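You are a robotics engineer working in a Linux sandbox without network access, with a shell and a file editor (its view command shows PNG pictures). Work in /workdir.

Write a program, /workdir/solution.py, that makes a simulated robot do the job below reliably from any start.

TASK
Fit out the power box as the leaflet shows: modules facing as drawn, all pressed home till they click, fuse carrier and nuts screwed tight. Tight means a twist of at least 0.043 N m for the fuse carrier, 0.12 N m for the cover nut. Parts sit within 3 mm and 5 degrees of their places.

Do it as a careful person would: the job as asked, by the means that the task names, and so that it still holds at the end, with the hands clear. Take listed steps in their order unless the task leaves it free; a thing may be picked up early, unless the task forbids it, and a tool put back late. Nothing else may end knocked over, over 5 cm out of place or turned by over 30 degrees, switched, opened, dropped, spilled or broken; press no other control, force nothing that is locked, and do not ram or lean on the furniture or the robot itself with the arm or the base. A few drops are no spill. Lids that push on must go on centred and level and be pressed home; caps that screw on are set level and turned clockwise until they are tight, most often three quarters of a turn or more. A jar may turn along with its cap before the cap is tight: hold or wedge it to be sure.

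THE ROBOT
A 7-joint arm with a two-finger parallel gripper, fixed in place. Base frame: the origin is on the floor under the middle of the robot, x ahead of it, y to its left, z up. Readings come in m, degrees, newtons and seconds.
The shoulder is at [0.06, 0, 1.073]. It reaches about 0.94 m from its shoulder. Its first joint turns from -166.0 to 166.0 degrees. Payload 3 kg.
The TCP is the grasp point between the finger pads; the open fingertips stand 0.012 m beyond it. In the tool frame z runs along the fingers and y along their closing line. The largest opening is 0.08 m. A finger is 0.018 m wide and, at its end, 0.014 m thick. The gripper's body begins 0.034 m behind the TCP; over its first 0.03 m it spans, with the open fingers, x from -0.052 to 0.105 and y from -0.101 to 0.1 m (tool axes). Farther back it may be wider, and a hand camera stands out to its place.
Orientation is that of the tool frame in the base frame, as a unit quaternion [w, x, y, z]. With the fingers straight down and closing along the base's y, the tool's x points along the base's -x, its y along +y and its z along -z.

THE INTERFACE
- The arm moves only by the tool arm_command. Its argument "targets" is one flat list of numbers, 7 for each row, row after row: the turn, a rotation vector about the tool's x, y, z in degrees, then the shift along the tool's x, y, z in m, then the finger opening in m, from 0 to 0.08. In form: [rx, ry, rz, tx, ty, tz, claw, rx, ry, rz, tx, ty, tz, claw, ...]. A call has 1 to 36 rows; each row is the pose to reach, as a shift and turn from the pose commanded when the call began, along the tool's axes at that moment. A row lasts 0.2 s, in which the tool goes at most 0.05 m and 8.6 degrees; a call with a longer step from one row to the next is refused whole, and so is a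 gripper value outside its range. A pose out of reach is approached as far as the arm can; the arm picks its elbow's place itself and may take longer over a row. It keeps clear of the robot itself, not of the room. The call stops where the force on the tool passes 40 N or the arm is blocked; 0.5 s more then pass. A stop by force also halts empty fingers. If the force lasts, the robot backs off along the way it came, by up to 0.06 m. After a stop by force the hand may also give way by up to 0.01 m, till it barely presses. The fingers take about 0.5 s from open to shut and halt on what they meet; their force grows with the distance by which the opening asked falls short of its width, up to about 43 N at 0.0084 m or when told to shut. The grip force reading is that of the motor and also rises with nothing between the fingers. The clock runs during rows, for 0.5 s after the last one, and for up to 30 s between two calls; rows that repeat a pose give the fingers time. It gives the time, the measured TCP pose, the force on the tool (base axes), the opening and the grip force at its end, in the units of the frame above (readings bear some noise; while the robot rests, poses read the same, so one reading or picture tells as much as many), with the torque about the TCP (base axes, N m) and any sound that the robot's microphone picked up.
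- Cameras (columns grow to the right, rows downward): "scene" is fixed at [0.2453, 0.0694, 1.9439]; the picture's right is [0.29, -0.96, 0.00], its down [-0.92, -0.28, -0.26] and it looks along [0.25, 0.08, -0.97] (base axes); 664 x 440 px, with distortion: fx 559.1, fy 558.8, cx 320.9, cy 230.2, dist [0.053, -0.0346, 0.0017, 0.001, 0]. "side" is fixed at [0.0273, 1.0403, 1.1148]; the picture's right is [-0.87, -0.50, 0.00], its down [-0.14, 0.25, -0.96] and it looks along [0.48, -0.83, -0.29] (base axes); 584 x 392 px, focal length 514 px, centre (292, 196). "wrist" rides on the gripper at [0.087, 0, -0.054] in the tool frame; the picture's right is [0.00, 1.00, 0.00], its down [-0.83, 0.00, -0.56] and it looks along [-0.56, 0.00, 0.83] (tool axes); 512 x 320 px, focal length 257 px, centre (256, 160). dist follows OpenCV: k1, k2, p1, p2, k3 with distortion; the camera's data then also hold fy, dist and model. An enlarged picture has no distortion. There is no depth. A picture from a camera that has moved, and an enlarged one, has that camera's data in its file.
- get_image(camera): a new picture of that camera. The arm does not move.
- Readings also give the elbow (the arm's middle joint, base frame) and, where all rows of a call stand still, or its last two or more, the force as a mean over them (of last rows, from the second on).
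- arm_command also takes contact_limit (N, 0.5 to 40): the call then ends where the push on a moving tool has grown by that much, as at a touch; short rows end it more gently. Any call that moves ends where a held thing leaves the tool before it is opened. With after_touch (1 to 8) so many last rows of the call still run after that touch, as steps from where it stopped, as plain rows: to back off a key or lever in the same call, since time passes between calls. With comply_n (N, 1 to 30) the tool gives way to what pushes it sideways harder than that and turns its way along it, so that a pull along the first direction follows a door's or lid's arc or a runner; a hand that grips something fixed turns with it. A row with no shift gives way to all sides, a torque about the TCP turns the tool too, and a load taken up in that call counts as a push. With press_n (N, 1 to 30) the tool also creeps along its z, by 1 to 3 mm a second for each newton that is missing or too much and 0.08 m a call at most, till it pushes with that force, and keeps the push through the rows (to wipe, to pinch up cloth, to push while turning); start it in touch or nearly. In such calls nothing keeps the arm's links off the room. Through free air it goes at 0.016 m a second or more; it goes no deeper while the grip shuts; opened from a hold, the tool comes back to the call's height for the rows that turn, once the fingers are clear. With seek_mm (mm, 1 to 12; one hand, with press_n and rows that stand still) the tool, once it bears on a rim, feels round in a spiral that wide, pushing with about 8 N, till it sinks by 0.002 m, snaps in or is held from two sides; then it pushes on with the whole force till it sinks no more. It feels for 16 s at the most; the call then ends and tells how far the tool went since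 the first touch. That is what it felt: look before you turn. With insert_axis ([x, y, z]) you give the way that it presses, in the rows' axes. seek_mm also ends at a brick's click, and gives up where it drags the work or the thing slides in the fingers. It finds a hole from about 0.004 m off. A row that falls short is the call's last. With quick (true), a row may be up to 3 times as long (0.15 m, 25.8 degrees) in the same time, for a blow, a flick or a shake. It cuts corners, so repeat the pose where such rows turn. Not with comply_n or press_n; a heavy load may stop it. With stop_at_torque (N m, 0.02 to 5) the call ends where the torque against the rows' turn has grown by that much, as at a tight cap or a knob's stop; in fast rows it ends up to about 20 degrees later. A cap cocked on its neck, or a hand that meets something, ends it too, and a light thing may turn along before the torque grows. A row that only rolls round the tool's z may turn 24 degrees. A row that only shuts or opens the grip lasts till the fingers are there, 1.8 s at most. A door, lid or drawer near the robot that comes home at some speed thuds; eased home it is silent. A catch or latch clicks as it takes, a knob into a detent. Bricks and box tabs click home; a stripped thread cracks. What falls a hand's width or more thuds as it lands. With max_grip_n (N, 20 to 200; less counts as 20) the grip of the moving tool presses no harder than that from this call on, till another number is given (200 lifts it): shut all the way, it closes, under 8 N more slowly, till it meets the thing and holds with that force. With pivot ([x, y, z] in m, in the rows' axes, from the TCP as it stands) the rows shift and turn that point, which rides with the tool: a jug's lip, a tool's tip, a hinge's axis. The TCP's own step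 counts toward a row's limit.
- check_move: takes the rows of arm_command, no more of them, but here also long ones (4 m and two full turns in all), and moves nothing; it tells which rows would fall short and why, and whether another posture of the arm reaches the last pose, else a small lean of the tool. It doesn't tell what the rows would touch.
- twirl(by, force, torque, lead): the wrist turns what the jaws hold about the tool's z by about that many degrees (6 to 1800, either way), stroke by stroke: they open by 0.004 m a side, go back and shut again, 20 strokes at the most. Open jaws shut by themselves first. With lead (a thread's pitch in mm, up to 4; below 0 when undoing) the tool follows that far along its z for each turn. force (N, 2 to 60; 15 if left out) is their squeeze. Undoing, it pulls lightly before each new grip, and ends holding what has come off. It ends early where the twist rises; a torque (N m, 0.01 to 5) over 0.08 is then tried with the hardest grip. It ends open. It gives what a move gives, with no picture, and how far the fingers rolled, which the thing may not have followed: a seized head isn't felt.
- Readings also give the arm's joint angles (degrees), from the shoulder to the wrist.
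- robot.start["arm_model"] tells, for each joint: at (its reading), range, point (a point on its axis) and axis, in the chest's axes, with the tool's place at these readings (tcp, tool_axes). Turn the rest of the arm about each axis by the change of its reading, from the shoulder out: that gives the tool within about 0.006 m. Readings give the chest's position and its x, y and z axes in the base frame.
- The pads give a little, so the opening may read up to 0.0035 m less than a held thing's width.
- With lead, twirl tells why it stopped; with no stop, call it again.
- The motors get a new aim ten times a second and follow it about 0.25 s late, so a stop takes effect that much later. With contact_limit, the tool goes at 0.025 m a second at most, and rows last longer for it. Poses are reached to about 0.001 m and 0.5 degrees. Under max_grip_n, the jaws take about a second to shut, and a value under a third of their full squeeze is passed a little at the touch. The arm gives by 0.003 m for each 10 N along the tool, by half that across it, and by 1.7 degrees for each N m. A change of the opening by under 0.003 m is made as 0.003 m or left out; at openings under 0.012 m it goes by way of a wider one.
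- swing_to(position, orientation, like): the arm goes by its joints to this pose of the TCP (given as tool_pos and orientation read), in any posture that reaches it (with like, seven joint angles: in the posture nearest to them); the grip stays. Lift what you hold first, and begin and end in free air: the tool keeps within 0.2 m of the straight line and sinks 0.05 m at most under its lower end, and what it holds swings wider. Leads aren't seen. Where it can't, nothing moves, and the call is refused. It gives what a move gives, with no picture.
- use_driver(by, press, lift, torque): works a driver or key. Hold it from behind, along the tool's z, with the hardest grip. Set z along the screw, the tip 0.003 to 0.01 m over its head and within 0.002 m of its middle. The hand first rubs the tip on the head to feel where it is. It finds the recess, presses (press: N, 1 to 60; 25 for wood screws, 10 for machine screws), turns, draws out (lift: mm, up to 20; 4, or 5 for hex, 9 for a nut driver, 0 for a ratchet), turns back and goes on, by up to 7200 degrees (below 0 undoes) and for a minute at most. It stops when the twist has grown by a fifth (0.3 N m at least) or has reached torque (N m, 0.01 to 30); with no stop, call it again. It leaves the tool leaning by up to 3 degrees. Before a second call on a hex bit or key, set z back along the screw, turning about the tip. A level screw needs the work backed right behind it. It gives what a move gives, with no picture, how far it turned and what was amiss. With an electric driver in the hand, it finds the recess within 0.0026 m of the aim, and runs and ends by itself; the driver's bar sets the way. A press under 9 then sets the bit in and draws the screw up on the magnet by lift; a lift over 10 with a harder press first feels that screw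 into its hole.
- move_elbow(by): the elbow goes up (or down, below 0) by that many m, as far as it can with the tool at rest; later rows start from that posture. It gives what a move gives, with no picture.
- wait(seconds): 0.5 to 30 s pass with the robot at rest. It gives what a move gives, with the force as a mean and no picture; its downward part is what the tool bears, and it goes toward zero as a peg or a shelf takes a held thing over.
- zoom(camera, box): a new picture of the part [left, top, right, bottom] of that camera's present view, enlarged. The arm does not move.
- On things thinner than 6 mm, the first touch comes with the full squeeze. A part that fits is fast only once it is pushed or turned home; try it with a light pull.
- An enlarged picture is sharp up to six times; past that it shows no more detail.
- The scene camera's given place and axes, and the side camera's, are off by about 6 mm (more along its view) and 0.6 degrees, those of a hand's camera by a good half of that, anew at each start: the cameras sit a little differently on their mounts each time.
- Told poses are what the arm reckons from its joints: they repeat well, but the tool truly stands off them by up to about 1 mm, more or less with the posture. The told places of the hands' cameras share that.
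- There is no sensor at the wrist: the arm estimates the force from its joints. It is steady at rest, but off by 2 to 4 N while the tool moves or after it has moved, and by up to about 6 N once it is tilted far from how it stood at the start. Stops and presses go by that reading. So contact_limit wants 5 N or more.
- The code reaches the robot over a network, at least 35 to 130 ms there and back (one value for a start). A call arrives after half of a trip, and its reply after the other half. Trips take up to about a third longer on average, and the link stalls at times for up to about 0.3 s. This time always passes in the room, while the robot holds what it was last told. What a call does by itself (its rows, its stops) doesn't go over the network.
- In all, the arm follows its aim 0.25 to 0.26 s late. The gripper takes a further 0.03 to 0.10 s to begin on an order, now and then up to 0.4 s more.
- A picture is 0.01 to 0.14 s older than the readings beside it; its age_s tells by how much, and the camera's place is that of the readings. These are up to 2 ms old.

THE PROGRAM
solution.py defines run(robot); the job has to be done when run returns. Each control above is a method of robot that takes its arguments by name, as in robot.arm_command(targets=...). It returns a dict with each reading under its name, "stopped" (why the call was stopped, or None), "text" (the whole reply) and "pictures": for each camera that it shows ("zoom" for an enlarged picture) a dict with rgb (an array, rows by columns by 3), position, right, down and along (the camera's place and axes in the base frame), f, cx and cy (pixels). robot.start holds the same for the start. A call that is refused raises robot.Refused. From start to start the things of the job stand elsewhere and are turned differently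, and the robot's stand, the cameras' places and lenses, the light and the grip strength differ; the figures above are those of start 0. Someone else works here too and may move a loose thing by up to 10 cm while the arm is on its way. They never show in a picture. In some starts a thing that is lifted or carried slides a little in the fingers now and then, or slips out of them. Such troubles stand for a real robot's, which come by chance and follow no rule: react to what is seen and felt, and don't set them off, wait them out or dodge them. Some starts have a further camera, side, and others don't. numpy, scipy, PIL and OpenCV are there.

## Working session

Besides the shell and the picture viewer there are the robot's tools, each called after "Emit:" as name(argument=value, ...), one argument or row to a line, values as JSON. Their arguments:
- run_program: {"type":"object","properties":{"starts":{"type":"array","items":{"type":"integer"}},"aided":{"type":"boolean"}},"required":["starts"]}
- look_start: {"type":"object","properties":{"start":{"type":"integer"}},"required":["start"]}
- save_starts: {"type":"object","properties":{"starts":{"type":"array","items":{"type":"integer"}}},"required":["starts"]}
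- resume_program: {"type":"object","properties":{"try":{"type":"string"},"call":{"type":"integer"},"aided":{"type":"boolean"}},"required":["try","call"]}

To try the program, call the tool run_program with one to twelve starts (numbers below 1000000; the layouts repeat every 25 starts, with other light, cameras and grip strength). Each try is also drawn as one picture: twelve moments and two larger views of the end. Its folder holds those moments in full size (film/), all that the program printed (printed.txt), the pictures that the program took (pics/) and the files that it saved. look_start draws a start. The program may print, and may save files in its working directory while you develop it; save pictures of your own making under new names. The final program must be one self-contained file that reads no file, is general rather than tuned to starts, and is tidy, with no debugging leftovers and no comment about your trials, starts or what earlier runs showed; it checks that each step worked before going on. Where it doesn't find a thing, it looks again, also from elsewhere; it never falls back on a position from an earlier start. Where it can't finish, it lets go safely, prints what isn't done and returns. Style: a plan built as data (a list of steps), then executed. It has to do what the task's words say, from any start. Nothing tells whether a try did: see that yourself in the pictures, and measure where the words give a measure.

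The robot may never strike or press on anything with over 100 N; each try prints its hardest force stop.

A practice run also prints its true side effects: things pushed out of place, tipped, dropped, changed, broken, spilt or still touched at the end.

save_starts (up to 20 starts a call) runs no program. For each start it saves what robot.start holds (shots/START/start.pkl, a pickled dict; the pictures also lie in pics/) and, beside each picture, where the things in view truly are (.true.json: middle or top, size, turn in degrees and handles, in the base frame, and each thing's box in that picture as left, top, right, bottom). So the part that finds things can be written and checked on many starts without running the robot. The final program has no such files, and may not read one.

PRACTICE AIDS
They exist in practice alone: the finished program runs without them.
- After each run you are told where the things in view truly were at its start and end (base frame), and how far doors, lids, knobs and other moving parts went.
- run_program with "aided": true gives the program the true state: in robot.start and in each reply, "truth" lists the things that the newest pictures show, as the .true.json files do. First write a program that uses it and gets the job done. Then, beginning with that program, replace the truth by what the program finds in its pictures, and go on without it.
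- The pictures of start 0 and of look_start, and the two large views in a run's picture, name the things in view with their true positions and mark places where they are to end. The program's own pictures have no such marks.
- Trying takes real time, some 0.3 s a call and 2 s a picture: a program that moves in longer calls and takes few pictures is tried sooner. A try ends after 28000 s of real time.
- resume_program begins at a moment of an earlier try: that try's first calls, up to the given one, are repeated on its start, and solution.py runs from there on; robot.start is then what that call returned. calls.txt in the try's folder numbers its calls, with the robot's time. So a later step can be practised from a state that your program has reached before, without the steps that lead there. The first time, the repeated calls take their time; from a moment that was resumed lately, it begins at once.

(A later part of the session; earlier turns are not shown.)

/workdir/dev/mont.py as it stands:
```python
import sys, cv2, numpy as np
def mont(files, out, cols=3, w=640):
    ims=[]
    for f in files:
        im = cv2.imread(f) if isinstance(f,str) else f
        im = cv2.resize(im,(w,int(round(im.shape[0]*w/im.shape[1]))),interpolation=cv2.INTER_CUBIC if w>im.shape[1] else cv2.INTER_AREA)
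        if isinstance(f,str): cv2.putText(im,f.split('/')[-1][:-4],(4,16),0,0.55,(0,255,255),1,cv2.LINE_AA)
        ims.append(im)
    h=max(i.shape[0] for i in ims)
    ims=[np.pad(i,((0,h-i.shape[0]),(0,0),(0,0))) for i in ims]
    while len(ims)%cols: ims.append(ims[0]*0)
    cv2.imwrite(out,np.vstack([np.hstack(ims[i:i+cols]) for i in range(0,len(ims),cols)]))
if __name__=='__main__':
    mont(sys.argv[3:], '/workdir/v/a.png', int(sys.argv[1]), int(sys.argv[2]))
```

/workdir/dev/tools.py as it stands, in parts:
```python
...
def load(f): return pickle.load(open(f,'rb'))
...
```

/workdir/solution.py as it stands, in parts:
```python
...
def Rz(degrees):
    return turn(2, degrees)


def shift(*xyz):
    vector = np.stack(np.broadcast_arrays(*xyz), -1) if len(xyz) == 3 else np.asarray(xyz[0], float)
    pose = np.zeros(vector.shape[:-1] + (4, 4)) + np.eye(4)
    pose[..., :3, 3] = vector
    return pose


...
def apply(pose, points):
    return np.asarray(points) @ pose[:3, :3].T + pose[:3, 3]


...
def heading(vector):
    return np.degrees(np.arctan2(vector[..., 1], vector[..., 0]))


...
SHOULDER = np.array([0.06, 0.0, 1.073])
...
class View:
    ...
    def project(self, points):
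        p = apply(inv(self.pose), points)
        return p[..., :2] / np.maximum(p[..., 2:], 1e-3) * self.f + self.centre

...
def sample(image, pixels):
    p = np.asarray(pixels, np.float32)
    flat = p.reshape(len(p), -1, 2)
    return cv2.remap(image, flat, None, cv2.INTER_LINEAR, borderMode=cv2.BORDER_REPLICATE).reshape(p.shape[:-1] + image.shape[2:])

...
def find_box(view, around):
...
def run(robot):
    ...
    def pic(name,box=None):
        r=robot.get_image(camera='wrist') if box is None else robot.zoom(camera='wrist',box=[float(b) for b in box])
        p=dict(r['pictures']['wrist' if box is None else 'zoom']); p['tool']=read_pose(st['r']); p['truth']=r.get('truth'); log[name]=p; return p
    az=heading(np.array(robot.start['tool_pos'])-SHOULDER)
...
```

Emit:
run_program(
  starts=[0,1,2,3,4,5],
)

```text
start 0: the program ran to its end; ended at 38 s after 40 calls; force stops 0; side effects: none; picture: runs/010_start0/film.png
truly, at the start (base frame, m): cover plate middle [0.726, -0.257, 0.753], turned -70.0 degrees; socket module middle [0.352, 0.405, 0.756], turned 13.0 degrees; switch module middle [0.624, 0.351, 0.75], turned 65.0 degrees; socket module middle [0.396, 0.306, 0.756], turned 17.0 degrees; switch module middle [0.664, 0.512, 0.75], turned 39.0 degrees; dimmer module middle [0.498, 0.424, 0.76], turned -27.0 degrees; fuse module middle [0.631, 0.26, 0.751], turned 90.0 degrees; blank module middle [0.401, 0.034, 0.75], turned -12.0 degrees; main switch module middle [0.333, 0.564, 0.75], turned 72.0 degrees; lamp module middle [0.411, 0.612, 0.751], turned 23.0 degrees; charger module middle [0.609, 0.433, 0.75], turned -114.0 degrees; charger module middle [0.814, 0.406, 0.75], turned 42.0 degrees; data module middle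 [0.426, 0.528, 0.75], turned -60.0 degrees; data module middle [0.349, 0.494, 0.75], turned -104.0 degrees; dimmer knob middle [0.441, -0.129, 0.776], turned 157.0 degrees; lamp lens middle [0.423, -0.171, 0.774], turned 157.0 degrees
truly, at the end (base frame, m): cover plate middle [0.726, -0.257, 0.753], turned -70.0 degrees; socket module middle [0.352, 0.405, 0.756], turned 13.0 degrees; switch module middle [0.624, 0.351, 0.75], turned 65.0 degrees; socket module middle [0.396, 0.306, 0.756], turned 17.0 degrees; switch module middle [0.664, 0.512, 0.75], turned 39.0 degrees; dimmer module middle [0.498, 0.424, 0.76], turned -27.0 degrees; fuse module middle [0.631, 0.26, 0.751], turned 90.0 degrees; blank module middle [0.401, 0.034, 0.75], turned -12.0 degrees; main switch module middle [0.333, 0.564, 0.75], turned 72.0 degrees; lamp module middle [0.411, 0.612, 0.751], turned 23.0 degrees; charger module middle [0.609, 0.433, 0.75], turned -114.0 degrees; charger module middle [0.814, 0.406, 0.75], turned 42.0 degrees; data module middle [0.426, 0.528, 0.75], turned -60.0 degrees; data module middle [0.349, 0.494, 0.75], turned -104.0 degrees; dimmer knob middle [0.441, -0.129, 0.776], turned 157.0 degrees; lamp lens middle [0.423, -0.171, 0.774], turned 157.0 degrees
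find 0 0.91 [0.541 0.091 0.785] -88.4

start 1: the program ran to its end; ended at 24 s after 30 calls; force stops 0; side effects: none; picture: runs/010_start1/film.png
truly, at the start (base frame, m): cover plate middle [0.13, -0.588, 0.753], turned -137.0 degrees; socket module middle [0.273, -0.208, 0.756], turned 96.0 degrees; switch module middle [0.478, -0.262, 0.75], turned -127.0 degrees; socket module middle [0.639, -0.176, 0.756], turned -61.0 degrees; switch module middle [0.415, -0.054, 0.75], turned -171.0 degrees; dimmer module middle [0.783, -0.262, 0.76], turned 115.0 degrees; fuse module middle [0.313, -0.128, 0.751], turned -160.0 degrees; blank module middle [0.587, -0.244, 0.75], turned 40.0 degrees; main switch module middle [0.588, -0.354, 0.75], turned -166.0 degrees; lamp module middle [0.517, -0.026, 0.751], turned -147.0 degrees; charger module middle [0.446, 0.027, 0.75], turned -152.0 degrees; charger module middle [0.701, -0.101, 0.75], turned -63.0 degrees; data module middle [0.722, 0.013, 0.75], turned 162.0 degrees; data module middle [0.554, -0.171, 0.75], turned -38.0 degrees; dimmer knob middle [0.042, -0.364, 0.776], turned 151.0 degrees; lamp lens middle [0.02, -0.404, 0.774], turned 151.0 degrees
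truly, at the end (base frame, m): cover plate middle [0.13, -0.588, 0.753], turned -137.0 degrees; socket module middle [0.273, -0.208, 0.756], turned 96.0 degrees; switch module middle [0.478, -0.262, 0.75], turned -127.0 degrees; socket module middle [0.639, -0.176, 0.756], turned -61.0 degrees; switch module middle [0.415, -0.054, 0.75], turned -171.0 degrees; dimmer module middle [0.783, -0.262, 0.76], turned 115.0 degrees; fuse module middle [0.313, -0.128, 0.751], turned -160.0 degrees; blank module middle [0.587, -0.244, 0.75], turned 40.0 degrees; main switch module middle [0.588, -0.354, 0.75], turned -166.0 degrees; lamp module middle [0.517, -0.026, 0.751], turned -147.0 degrees; charger module middle [0.446, 0.027, 0.75], turned -152.0 degrees; charger module middle [0.701, -0.101, 0.75], turned -63.0 degrees; data module middle [0.722, 0.013, 0.75], turned 162.0 degrees; data module middle [0.554, -0.171, 0.75], turned -38.0 degrees; dimmer knob middle [0.042, -0.364, 0.776], turned 151.0 degrees; lamp lens middle [0.02, -0.404, 0.774], turned 151.0 degrees
find 0 0.44 [0.95  0.343 0.785] 12.6
find -35 0.42 [0.898 0.492 0.785] -144.9
find 35 0.41 [0.591 0.797 0.785] 51.1
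unreachable
unreachable
unreachable
unreachable
unreachable

start 2: the program ran to its end; ended at 32 s after 37 calls; force stops 0; side effects: none; picture: runs/010_start2/film.png
truly, at the start (base frame, m): cover plate middle [0.727, -0.416, 0.753], turned 0.0 degrees; socket module middle [0.656, 0.145, 0.756], turned -167.0 degrees; switch module middle [0.487, 0.403, 0.75], turned 93.0 degrees; socket module middle [0.435, 0.184, 0.756], turned -116.0 degrees; switch module middle [0.491, -0.159, 0.75], turned 32.0 degrees; dimmer module middle [0.72, 0.428, 0.76], turned 5.0 degrees; fuse module middle [0.583, 0.156, 0.751], turned 119.0 degrees; blank module middle [0.752, 0.15, 0.75], turned -42.0 degrees; main switch module middle [0.629, 0.489, 0.75], turned -123.0 degrees; lamp module middle [0.707, 0.28, 0.751], turned 147.0 degrees; charger module middle [0.556, 0.38, 0.75], turned -110.0 degrees; charger module middle [0.784, 0.269, 0.75], turned -55.0 degrees; data module middle [0.741, 0.355, 0.75], turned 89.0 degrees; data module middle [0.442, 0.046, 0.75], turned 9.0 degrees; dimmer knob middle [0.504, -0.277, 0.776], turned -167.0 degrees; lamp lens middle [0.514, -0.321, 0.774], turned -167.0 degrees
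truly, at the end (base frame, m): cover plate middle [0.727, -0.416, 0.753], turned 0.0 degrees; socket module middle [0.656, 0.145, 0.756], turned -167.0 degrees; switch module middle [0.487, 0.403, 0.75], turned 93.0 degrees; socket module middle [0.435, 0.184, 0.756], turned -116.0 degrees; switch module middle [0.491, -0.159, 0.75], turned 32.0 degrees; dimmer module middle [0.72, 0.428, 0.76], turned 5.0 degrees; fuse module middle [0.583, 0.156, 0.751], turned 119.0 degrees; blank module middle [0.752, 0.15, 0.75], turned -42.0 degrees; main switch module middle [0.629, 0.489, 0.75], turned -123.0 degrees; lamp module middle [0.707, 0.28, 0.751], turned 147.0 degrees; charger module middle [0.556, 0.38, 0.75], turned -110.0 degrees; charger module middle [0.784, 0.269, 0.75], turned -55.0 degrees; data module middle [0.741, 0.355, 0.75], turned 89.0 degrees; data module middle [0.442, 0.046, 0.75], turned 9.0 degrees; dimmer knob middle [0.504, -0.277, 0.776], turned -167.0 degrees; lamp lens middle [0.514, -0.321, 0.774], turned -167.0 degrees
find 0 0.89 [ 0.638 -0.047  0.785] -91.7
unreachable

start 3: the program ran to its end; ended at 31 s after 37 calls; force stops 0; side effects: none; picture: runs/010_start3/film.png
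truly, at the start (base frame, m): cover plate middle [0.633, -0.323, 0.753], turned 114.0 degrees; socket module middle [0.684, 0.221, 0.756], turned -7.0 degrees; switch module middle [0.4, 0.449, 0.75], turned 145.0 degrees; socket module middle [0.666, 0.293, 0.756], turned -147.0 degrees; switch module middle [0.735, 0.119, 0.75], turned -8.0 degrees; dimmer module middle [0.465, 0.541, 0.76], turned -122.0 degrees; fuse module middle [0.84, 0.395, 0.751], turned 153.0 degrees; blank module middle [0.511, 0.213, 0.75], turned -154.0 degrees; main switch module middle [0.532, 0.304, 0.75], turned 60.0 degrees; lamp module middle [0.461, 0.115, 0.751], turned 34.0 degrees; charger module middle [0.685, 0.373, 0.75], turned 30.0 degrees; charger module middle [0.441, 0.291, 0.75], turned -172.0 degrees; data module middle [0.438, 0.36, 0.75], turned -157.0 degrees; data module middle [0.585, 0.223, 0.75], turned 108.0 degrees; dimmer knob middle [0.426, -0.083, 0.776], turned -175.0 degrees; lamp lens middle [0.43, -0.128, 0.774], turned -175.0 degrees
truly, at the end (base frame, m): cover plate middle [0.633, -0.323, 0.753], turned 114.0 degrees; socket module middle [0.684, 0.221, 0.756], turned -7.0 degrees; switch module middle [0.4, 0.449, 0.75], turned 145.0 degrees; socket module middle [0.666, 0.293, 0.756], turned -147.0 degrees; switch module middle [0.735, 0.119, 0.75], turned -8.0 degrees; dimmer module middle [0.465, 0.541, 0.76], turned -122.0 degrees; fuse module middle [0.84, 0.395, 0.751], turned 153.0 degrees; blank module middle [0.511, 0.213, 0.75], turned -154.0 degrees; main switch module middle [0.532, 0.304, 0.75], turned 60.0 degrees; lamp module middle [0.461, 0.115, 0.751], turned 34.0 degrees; charger module middle [0.685, 0.373, 0.75],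 turned 30.0 degrees; charger module middle [0.441, 0.291, 0.75], turned -172.0 degrees; data module middle [0.438, 0.36, 0.75], turned -157.0 degrees; data module middle [0.585, 0.223, 0.75], turned 108.0 degrees; dimmer knob middle [0.426, -0.083, 0.776], turned -175.0 degrees; lamp lens middle [0.43, -0.128, 0.774], turned -175.0 degrees
find 0 0.88 [0.596 0.055 0.785] -92.1
unreachable

start 4: the program ran to its end; ended at 38 s after 40 calls; force stops 0; side effects: none; picture: runs/010_start4/film.png
truly, at the start (base frame, m): cover plate middle [0.57, 0.171, 0.753], turned 131.0 degrees; socket module middle [0.187, 0.783, 0.756], turned -34.0 degrees; switch module middle [-0.055, 0.618, 0.75], turned -7.0 degrees; socket module middle [0.281, 0.639, 0.756], turned -109.0 degrees; switch module middle [0.164, 0.699, 0.75], turned 101.0 degrees; dimmer module middle [0.076, 0.763, 0.76], turned 89.0 degrees; fuse module middle [0.201, 0.568, 0.751], turned -32.0 degrees; blank module middle [0.028, 0.56, 0.75], turned -14.0 degrees; main switch module middle [0.104, 0.582, 0.75], turned 163.0 degrees; lamp module middle [0.248, 0.278, 0.751], turned 53.0 degrees; charger module middle [0.188, 0.47, 0.75], turned 23.0 degrees; charger module middle [0.186, 0.357, 0.75], turned -116.0 degrees; data module middle [0.117, 0.424, 0.75], turned 49.0 degrees; data module middle [-0.022, 0.501, 0.75], turned 19.0 degrees; dimmer knob middle [0.358, 0.171, 0.776], turned -135.0 degrees; lamp lens middle [0.39, 0.139, 0.774], turned -135.0 degrees
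truly, at the end (base frame, m): cover plate middle [0.57, 0.171, 0.753], turned 131.0 degrees; socket module middle [0.187, 0.783, 0.756], turned -34.0 degrees; switch module middle [-0.055, 0.618, 0.75], turned -7.0 degrees; socket module middle [0.281, 0.639, 0.756], turned -109.0 degrees; switch module middle [0.164, 0.699, 0.75], turned 101.0 degrees; dimmer module middle [0.076, 0.763, 0.76], turned 89.0 degrees; fuse module middle [0.201, 0.568, 0.751], turned -32.0 degrees; blank module middle [0.028, 0.56, 0.75], turned -14.0 degrees; main switch module middle [0.104, 0.582, 0.75], turned 163.0 degrees; lamp module middle [0.248, 0.278, 0.751], turned 53.0 degrees; charger module middle [0.188, 0.47, 0.75], turned 23.0 degrees; charger module middle [0.186, 0.357, 0.75], turned -116.0 degrees; data module middle [0.117, 0.424, 0.75], turned 49.0 degrees; data module middle [-0.022, 0.501, 0.75], turned 19.0 degrees; dimmer knob middle [0.358, 0.171, 0.776], turned -135.0 degrees; lamp lens middle [0.39, 0.139, 0.774], turned -135.0 degrees
find 0 0.91 [0.352 0.415 0.785] -45.7

start 5: the program ran to its end; ended at 33 s after 37 calls; force stops 0; side effects: none; picture: runs/010_start5/film.png
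truly, at the start (base frame, m): cover plate middle [0.359, -0.73, 0.753], turned 133.0 degrees; socket module middle [0.363, -0.298, 0.756], turned -74.0 degrees; switch module middle [0.7, -0.19, 0.75], turned -108.0 degrees; socket module middle [0.515, -0.16, 0.756], turned 51.0 degrees; switch module middle [0.618, -0.466, 0.75], turned 175.0 degrees; dimmer module middle [0.928, -0.128, 0.76], turned -53.0 degrees; fuse module middle [0.718, -0.385, 0.751], turned -45.0 degrees; blank module middle [0.46, -0.245, 0.75], turned 176.0 degrees; main switch module middle [0.698, 0.034, 0.75], turned -49.0 degrees; lamp module middle [0.609, -0.162, 0.751], turned -163.0 degrees; charger module middle [0.618, -0.043, 0.75], turned 60.0 degrees; charger module middle [0.766, -0.266, 0.75], turned -147.0 degrees; data module middle [0.682, -0.097, 0.75], turned -137.0 degrees; data module middle [0.821, -0.112, 0.75], turned 126.0 degrees; dimmer knob middle [0.258, -0.411, 0.776], turned 140.0 degrees; lamp lens middle [0.229, -0.445, 0.774], turned 140.0 degrees
truly, at the end (base frame, m): cover plate middle [0.359, -0.73, 0.753], turned 133.0 degrees; socket module middle [0.363, -0.298, 0.756], turned -74.0 degrees; switch module middle [0.7, -0.19, 0.75], turned -108.0 degrees; socket module middle [0.515, -0.16, 0.756], turned 51.0 degrees; switch module middle [0.618, -0.466, 0.75], turned 175.0 degrees; dimmer module middle [0.928, -0.128, 0.76], turned -53.0 degrees; fuse module middle [0.718, -0.385, 0.751], turned -45.0 degrees; blank module middle [0.46, -0.245, 0.75], turned 176.0 degrees; main switch module middle [0.698, 0.034, 0.75], turned -49.0 degrees; lamp module middle [0.609, -0.162, 0.751], turned -163.0 degrees; charger module middle [0.618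, -0.043, 0.75], turned 60.0 degrees; charger module middle [0.766, -0.266, 0.75], turned -147.0 degrees; data module middle [0.682, -0.097, 0.75], turned -137.0 degrees; data module middle [0.821, -0.112, 0.75], turned 126.0 degrees; dimmer knob middle [0.258, -0.411, 0.776], turned 140.0 degrees; lamp lens middle [0.229, -0.445, 0.774], turned 140.0 degrees
find 0 0.9 [ 0.532 -0.384  0.785] -134.1
unreachable
```

```bash
cd /workdir; ls -lt --time-style=full-iso runs | head -8
```

```text
total 52
drwxr-xr-x 4 agent agent 4096 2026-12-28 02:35:51.646345901 +0000 010_start0
drwxr-xr-x 4 agent agent 4096 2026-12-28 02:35:47.734345780 +0000 010_start5
drwxr-xr-x 4 agent agent 4096 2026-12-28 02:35:39.246345517 +0000 010_start4
drwxr-xr-x 4 agent agent 4096 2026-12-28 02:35:35.210345393 +0000 010_start2
drwxr-xr-x 4 agent agent 4096 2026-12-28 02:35:34.446345369 +0000 010_start3
drwxr-xr-x 4 agent agent 4096 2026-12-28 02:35:27.446345152 +0000 010_start1
drwxr-xr-x 4 agent agent 4096 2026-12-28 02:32:57.978340531 +0000 009_start0
```

```bash
cd /workdir; python3 - <<'EOF'
import pickle,sys,cv2
sys.path.insert(0,'dev')
from mont import mont
ims=[]
for s,names in ((4,['find0','cal0','cal1','cal2','cal3','wide0','wide1','wide2']),(5,['wide0','wide1','wide2','leafwide']),(2,['wide0','wide2','tile210','leaf'])):
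    L=pickle.load(open(f'runs/010_start{s}/log.pkl','rb'))
    for n in names:
        if n in L:
            im=L[n]['rgb'][:,:,::-1].copy(); cv2.putText(im,f'{s} {n}',(4,16),0,.55,(0,255,255),1); ims.append(im)
mont(ims,'v/a.png',4,512)
EOF
```

```text
(no output)
```

View /workdir/v/a.png

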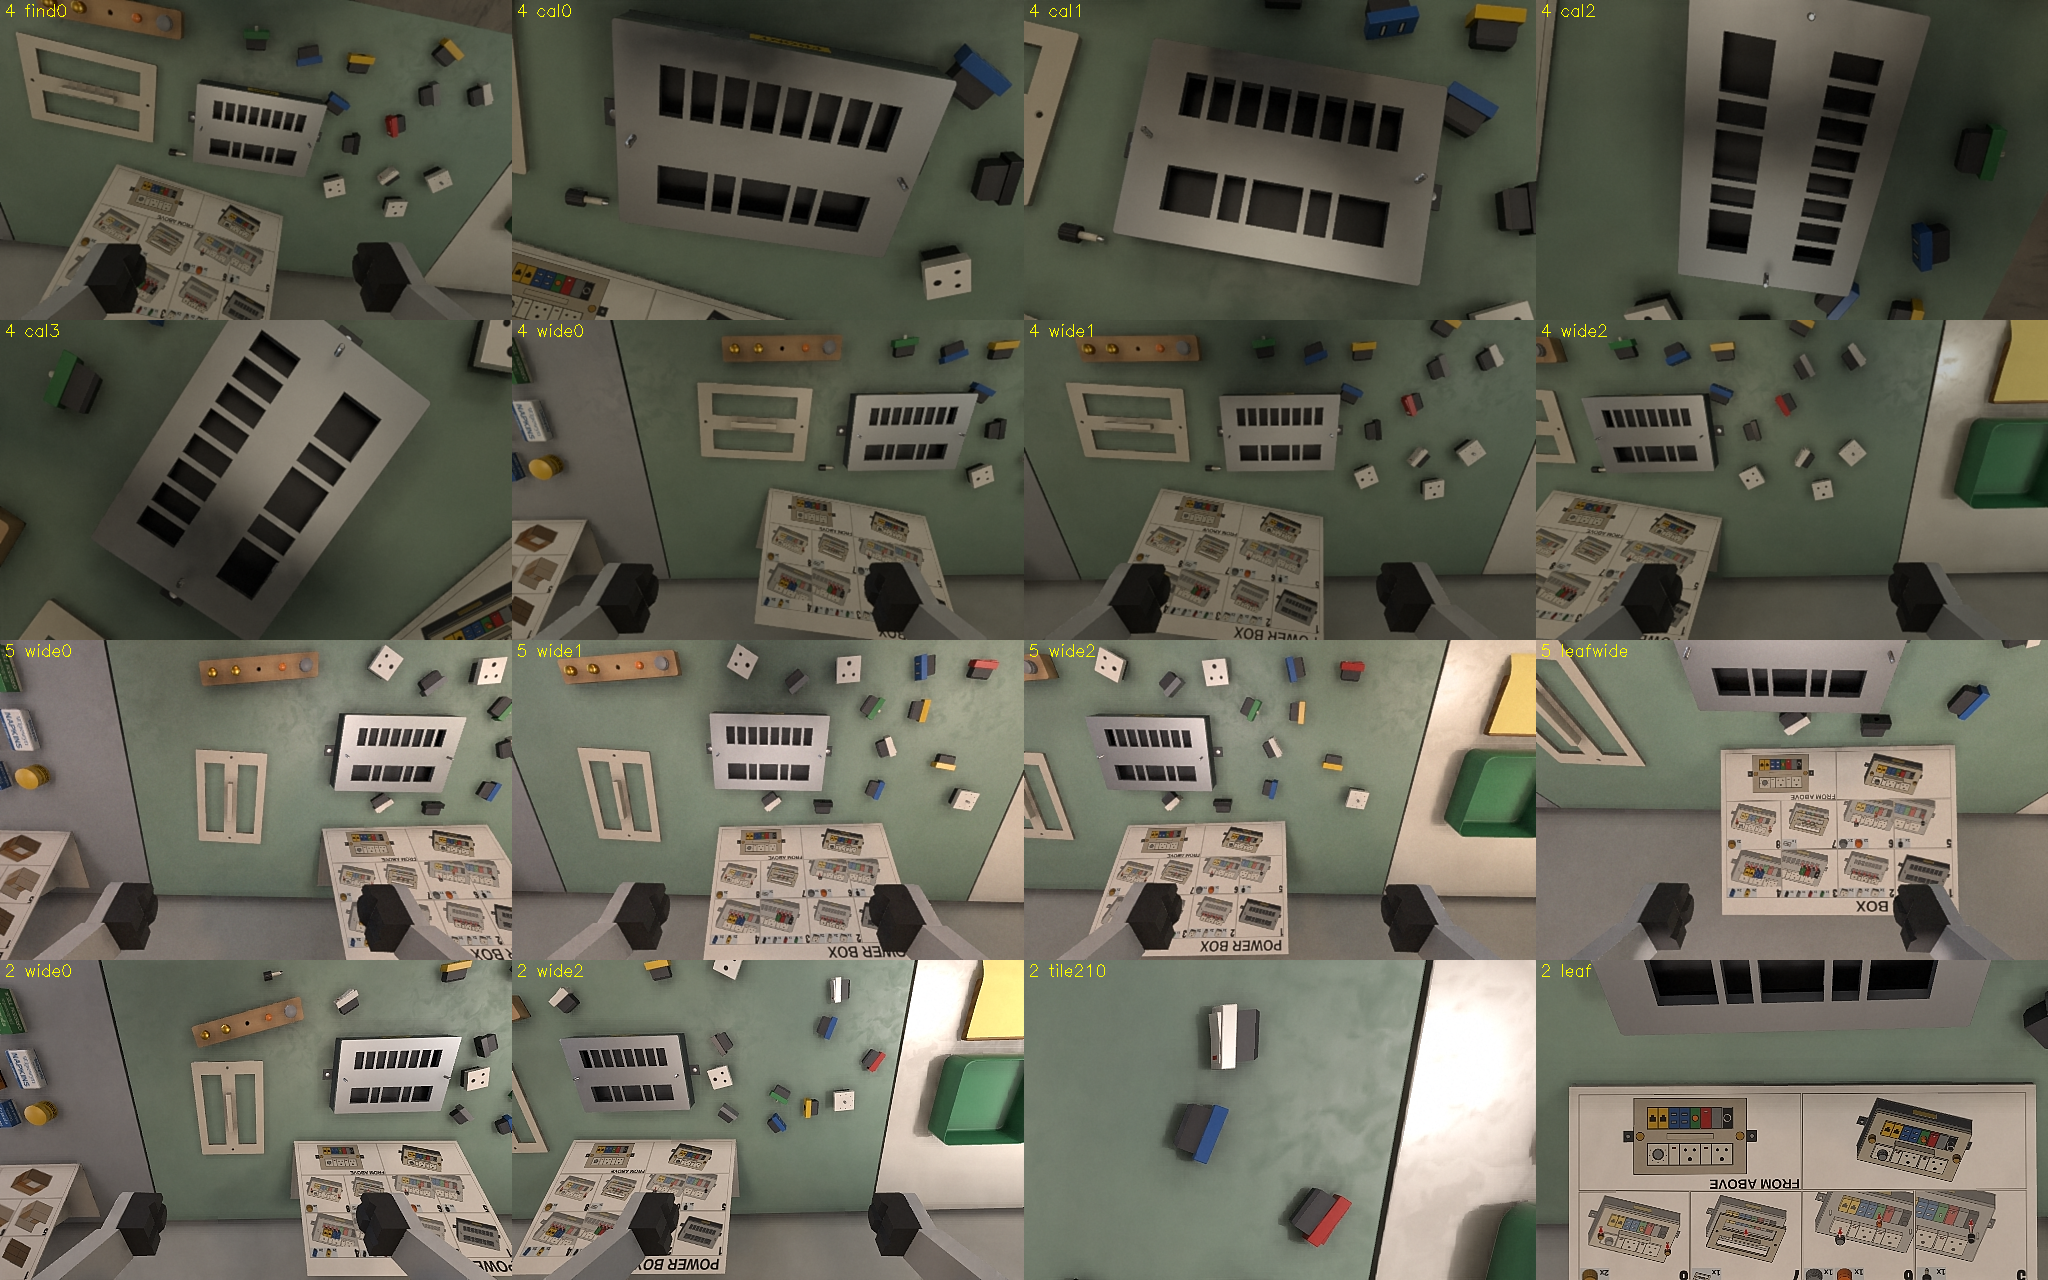

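```bash
cd /workdir; cat > dev/g1.py <<'EOF'
exec(open('/workdir/solution.py').read())
import json,sys
sys.path.insert(0,'dev')
from mont import mont
Bs={}; ims=[]; allp=[]
for L in range(25):
    best=(0,)
    for s in (L,L+25):
        if s>39: continue
        st=pickle.load(open(f'shots/{s}/start.pkl','rb')); p=dict(st['pictures']['scene'])
        j=json.load(open(f'shots/{s}/pics/000_scene.json'))
        if j.get('dist'):
            K=np.array([[p['f'],0,p['cx']],[0,p['f'],p['cy']],[0,0,1]]); p['rgb']=cv2.undistort(p['rgb'],K,np.array(j['dist']))
        v=View(p)
        tr=json.load(open(f'shots/{s}/pics/000_scene.true.json'))['things']
        c=np.mean([t['centre'] for t in tr],0); az=heading(c-SHOULDER)
        sc,B=find_box(v,shift(.06,0,0)@Rz(az-20)@shift(.55,0,.785)@Rz(-90))
        if sc>best[0]: best=sc,B,v,tr
    sc,B,v,tr=best; Bs[L]=B
    P=apply(inv(B),np.array([t['centre'] for t in tr]))*1000
    print(L,round(sc,2),'sh',(apply(inv(B),SHOULDER)[:2]*1000).round(),'x',P[1:14,0].min().round(),P[1:14,0].max().round(),'y',P[1:14,1].min().round(),P[1:14,1].max().round(),'cover',P[0,:2].round(),'knob',P[14,:2].round())
    g=np.mgrid[.6:-.45:-.003,-.85:.85:.003][::-1].transpose(1,2,0)
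    im=sample(v.rgb,v.project(apply(B,np.dstack([g,g[...,0]*0-.045]))))[:,:,::-1].copy()
    for x in np.arange(-.8,.81,.1):
        for y in np.arange(-.4,.61,.1): cv2.circle(im,(int(round((x+.85)/.003)),int(round((.6-y)/.003))),1,(0,0,255),-1)
    cv2.putText(im,str(L),(4,20),0,.7,(0,255,255),2); ims.append(im)
pickle.dump(Bs,open('dev/boxes.pkl','wb'))
mont([ims[i] for i in (0,1,4,5,6,9,10,13,14,15,16,17,18,19,20,21)],'v/a.png',4,500)
EOF
python3 dev/g1.py
```

```text
0 0.94 sh [ 105. -483.] x -509.0 69.0 y -212.0 270.0 cover [359. 184.] knob [ 232. -101.]
1 0.91 sh [ -53. -441.] x -525.0 -53.0 y -184.0 259.0 cover [318.  20.] knob [ 220. -199.]
2 0.92 sh [ -57. -582.] x -541.0 107.0 y -206.0 145.0 cover [366.  82.] knob [ 225. -141.]
3 0.96 sh [  53. -534.] x -492.0 -66.0 y -199.0 242.0 cover [370.  43.] knob [ 132. -167.]
4 0.95 sh [  90. -505.] x -443.0 24.0 y -212.0 135.0 cover [326. -21.] knob [ 177. -172.]
5 0.94 sh [  82. -610.] x -454.0 71.0 y -192.0 124.0 cover [373. 123.] knob [ 225. -177.]
6 0.94 sh [  35. -549.] x -483.0 46.0 y -211.0 160.0 cover [298.  59.] knob [ 208. -136.]
7 0.9 sh [ -59. -498.] x -521.0 67.0 y -199.0 153.0 cover [337.   2.] knob [ 235. -163.]
8 0.94 sh [ 140. -603.] x -428.0 66.0 y -228.0 139.0 cover [406.  42.] knob [ 245. -159.]
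9 0.94 sh [  34. -624.] x -506.0 71.0 y -239.0 122.0 cover [328.   1.] knob [ 254. -142.]
10 0.9 sh [  44. -495.] x -474.0 10.0 y -197.0 257.0 cover [392.  35.] knob [  84. -155.]
11 0.91 sh [  -5. -427.] x -551.0 44.0 y -179.0 132.0 cover [279.  86.] knob [ 226. -147.]
12 0.93 sh [   1. -538.] x -500.0 38.0 y -213.0 146.0 cover [390.  91.] knob [ 210. -154.]
13 0.94 sh [  41. -604.] x -497.0 67.0 y -216.0 156.0 cover [354.  86.] knob [ 228. -168.]
14 0.91 sh [ 168. -528.] x -478.0 52.0 y -199.0 140.0 cover [356.  64.] knob [ 226. -153.]
15 0.9 sh [  90. -483.] x -530.0 -108.0 y -196.0 218.0 cover [278.  25.] knob [ 181. -204.]
16 0.91 sh [ 102. -520.] x -542.0 46.0 y -202.0 271.0 cover [380.  15.] knob [ 236. -177.]
17 0.94 sh [ -81. -595.] x -497.0 -37.0 y -167.0 197.0 cover [397. -29.] knob [ 182. -162.]
18 0.91 sh [ -59. -606.] x -537.0 17.0 y -192.0 127.0 cover [237.  50.] knob [ 142. -184.]
19 0.89 sh [   4. -427.] x -469.0 102.0 y -146.0 208.0 cover [319. 128.] knob [ 179. -123.]
20 0.92 sh [ 114. -490.] x -504.0 6.0 y -208.0 222.0 cover [393. 177.] knob [ 225. -128.]
21 0.89 sh [  86. -546.] x -446.0 111.0 y -187.0 210.0 cover [411. 132.] knob [ 219. -129.]
22 0.59 sh [-572. -347.] x -855.0 -361.0 y -140.0 289.0 cover [22.  5.] knob [-165. -179.]
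23 0.91 sh [ 138. -597.] x -450.0 43.0 y -185.0 121.0 cover [331.  -3.] knob [ 134. -137.]
24 0.9 sh [  84. -528.] x -546.0 57.0 y -168.0 221.0 cover [303.  30.] knob [ 140. -196.]
```

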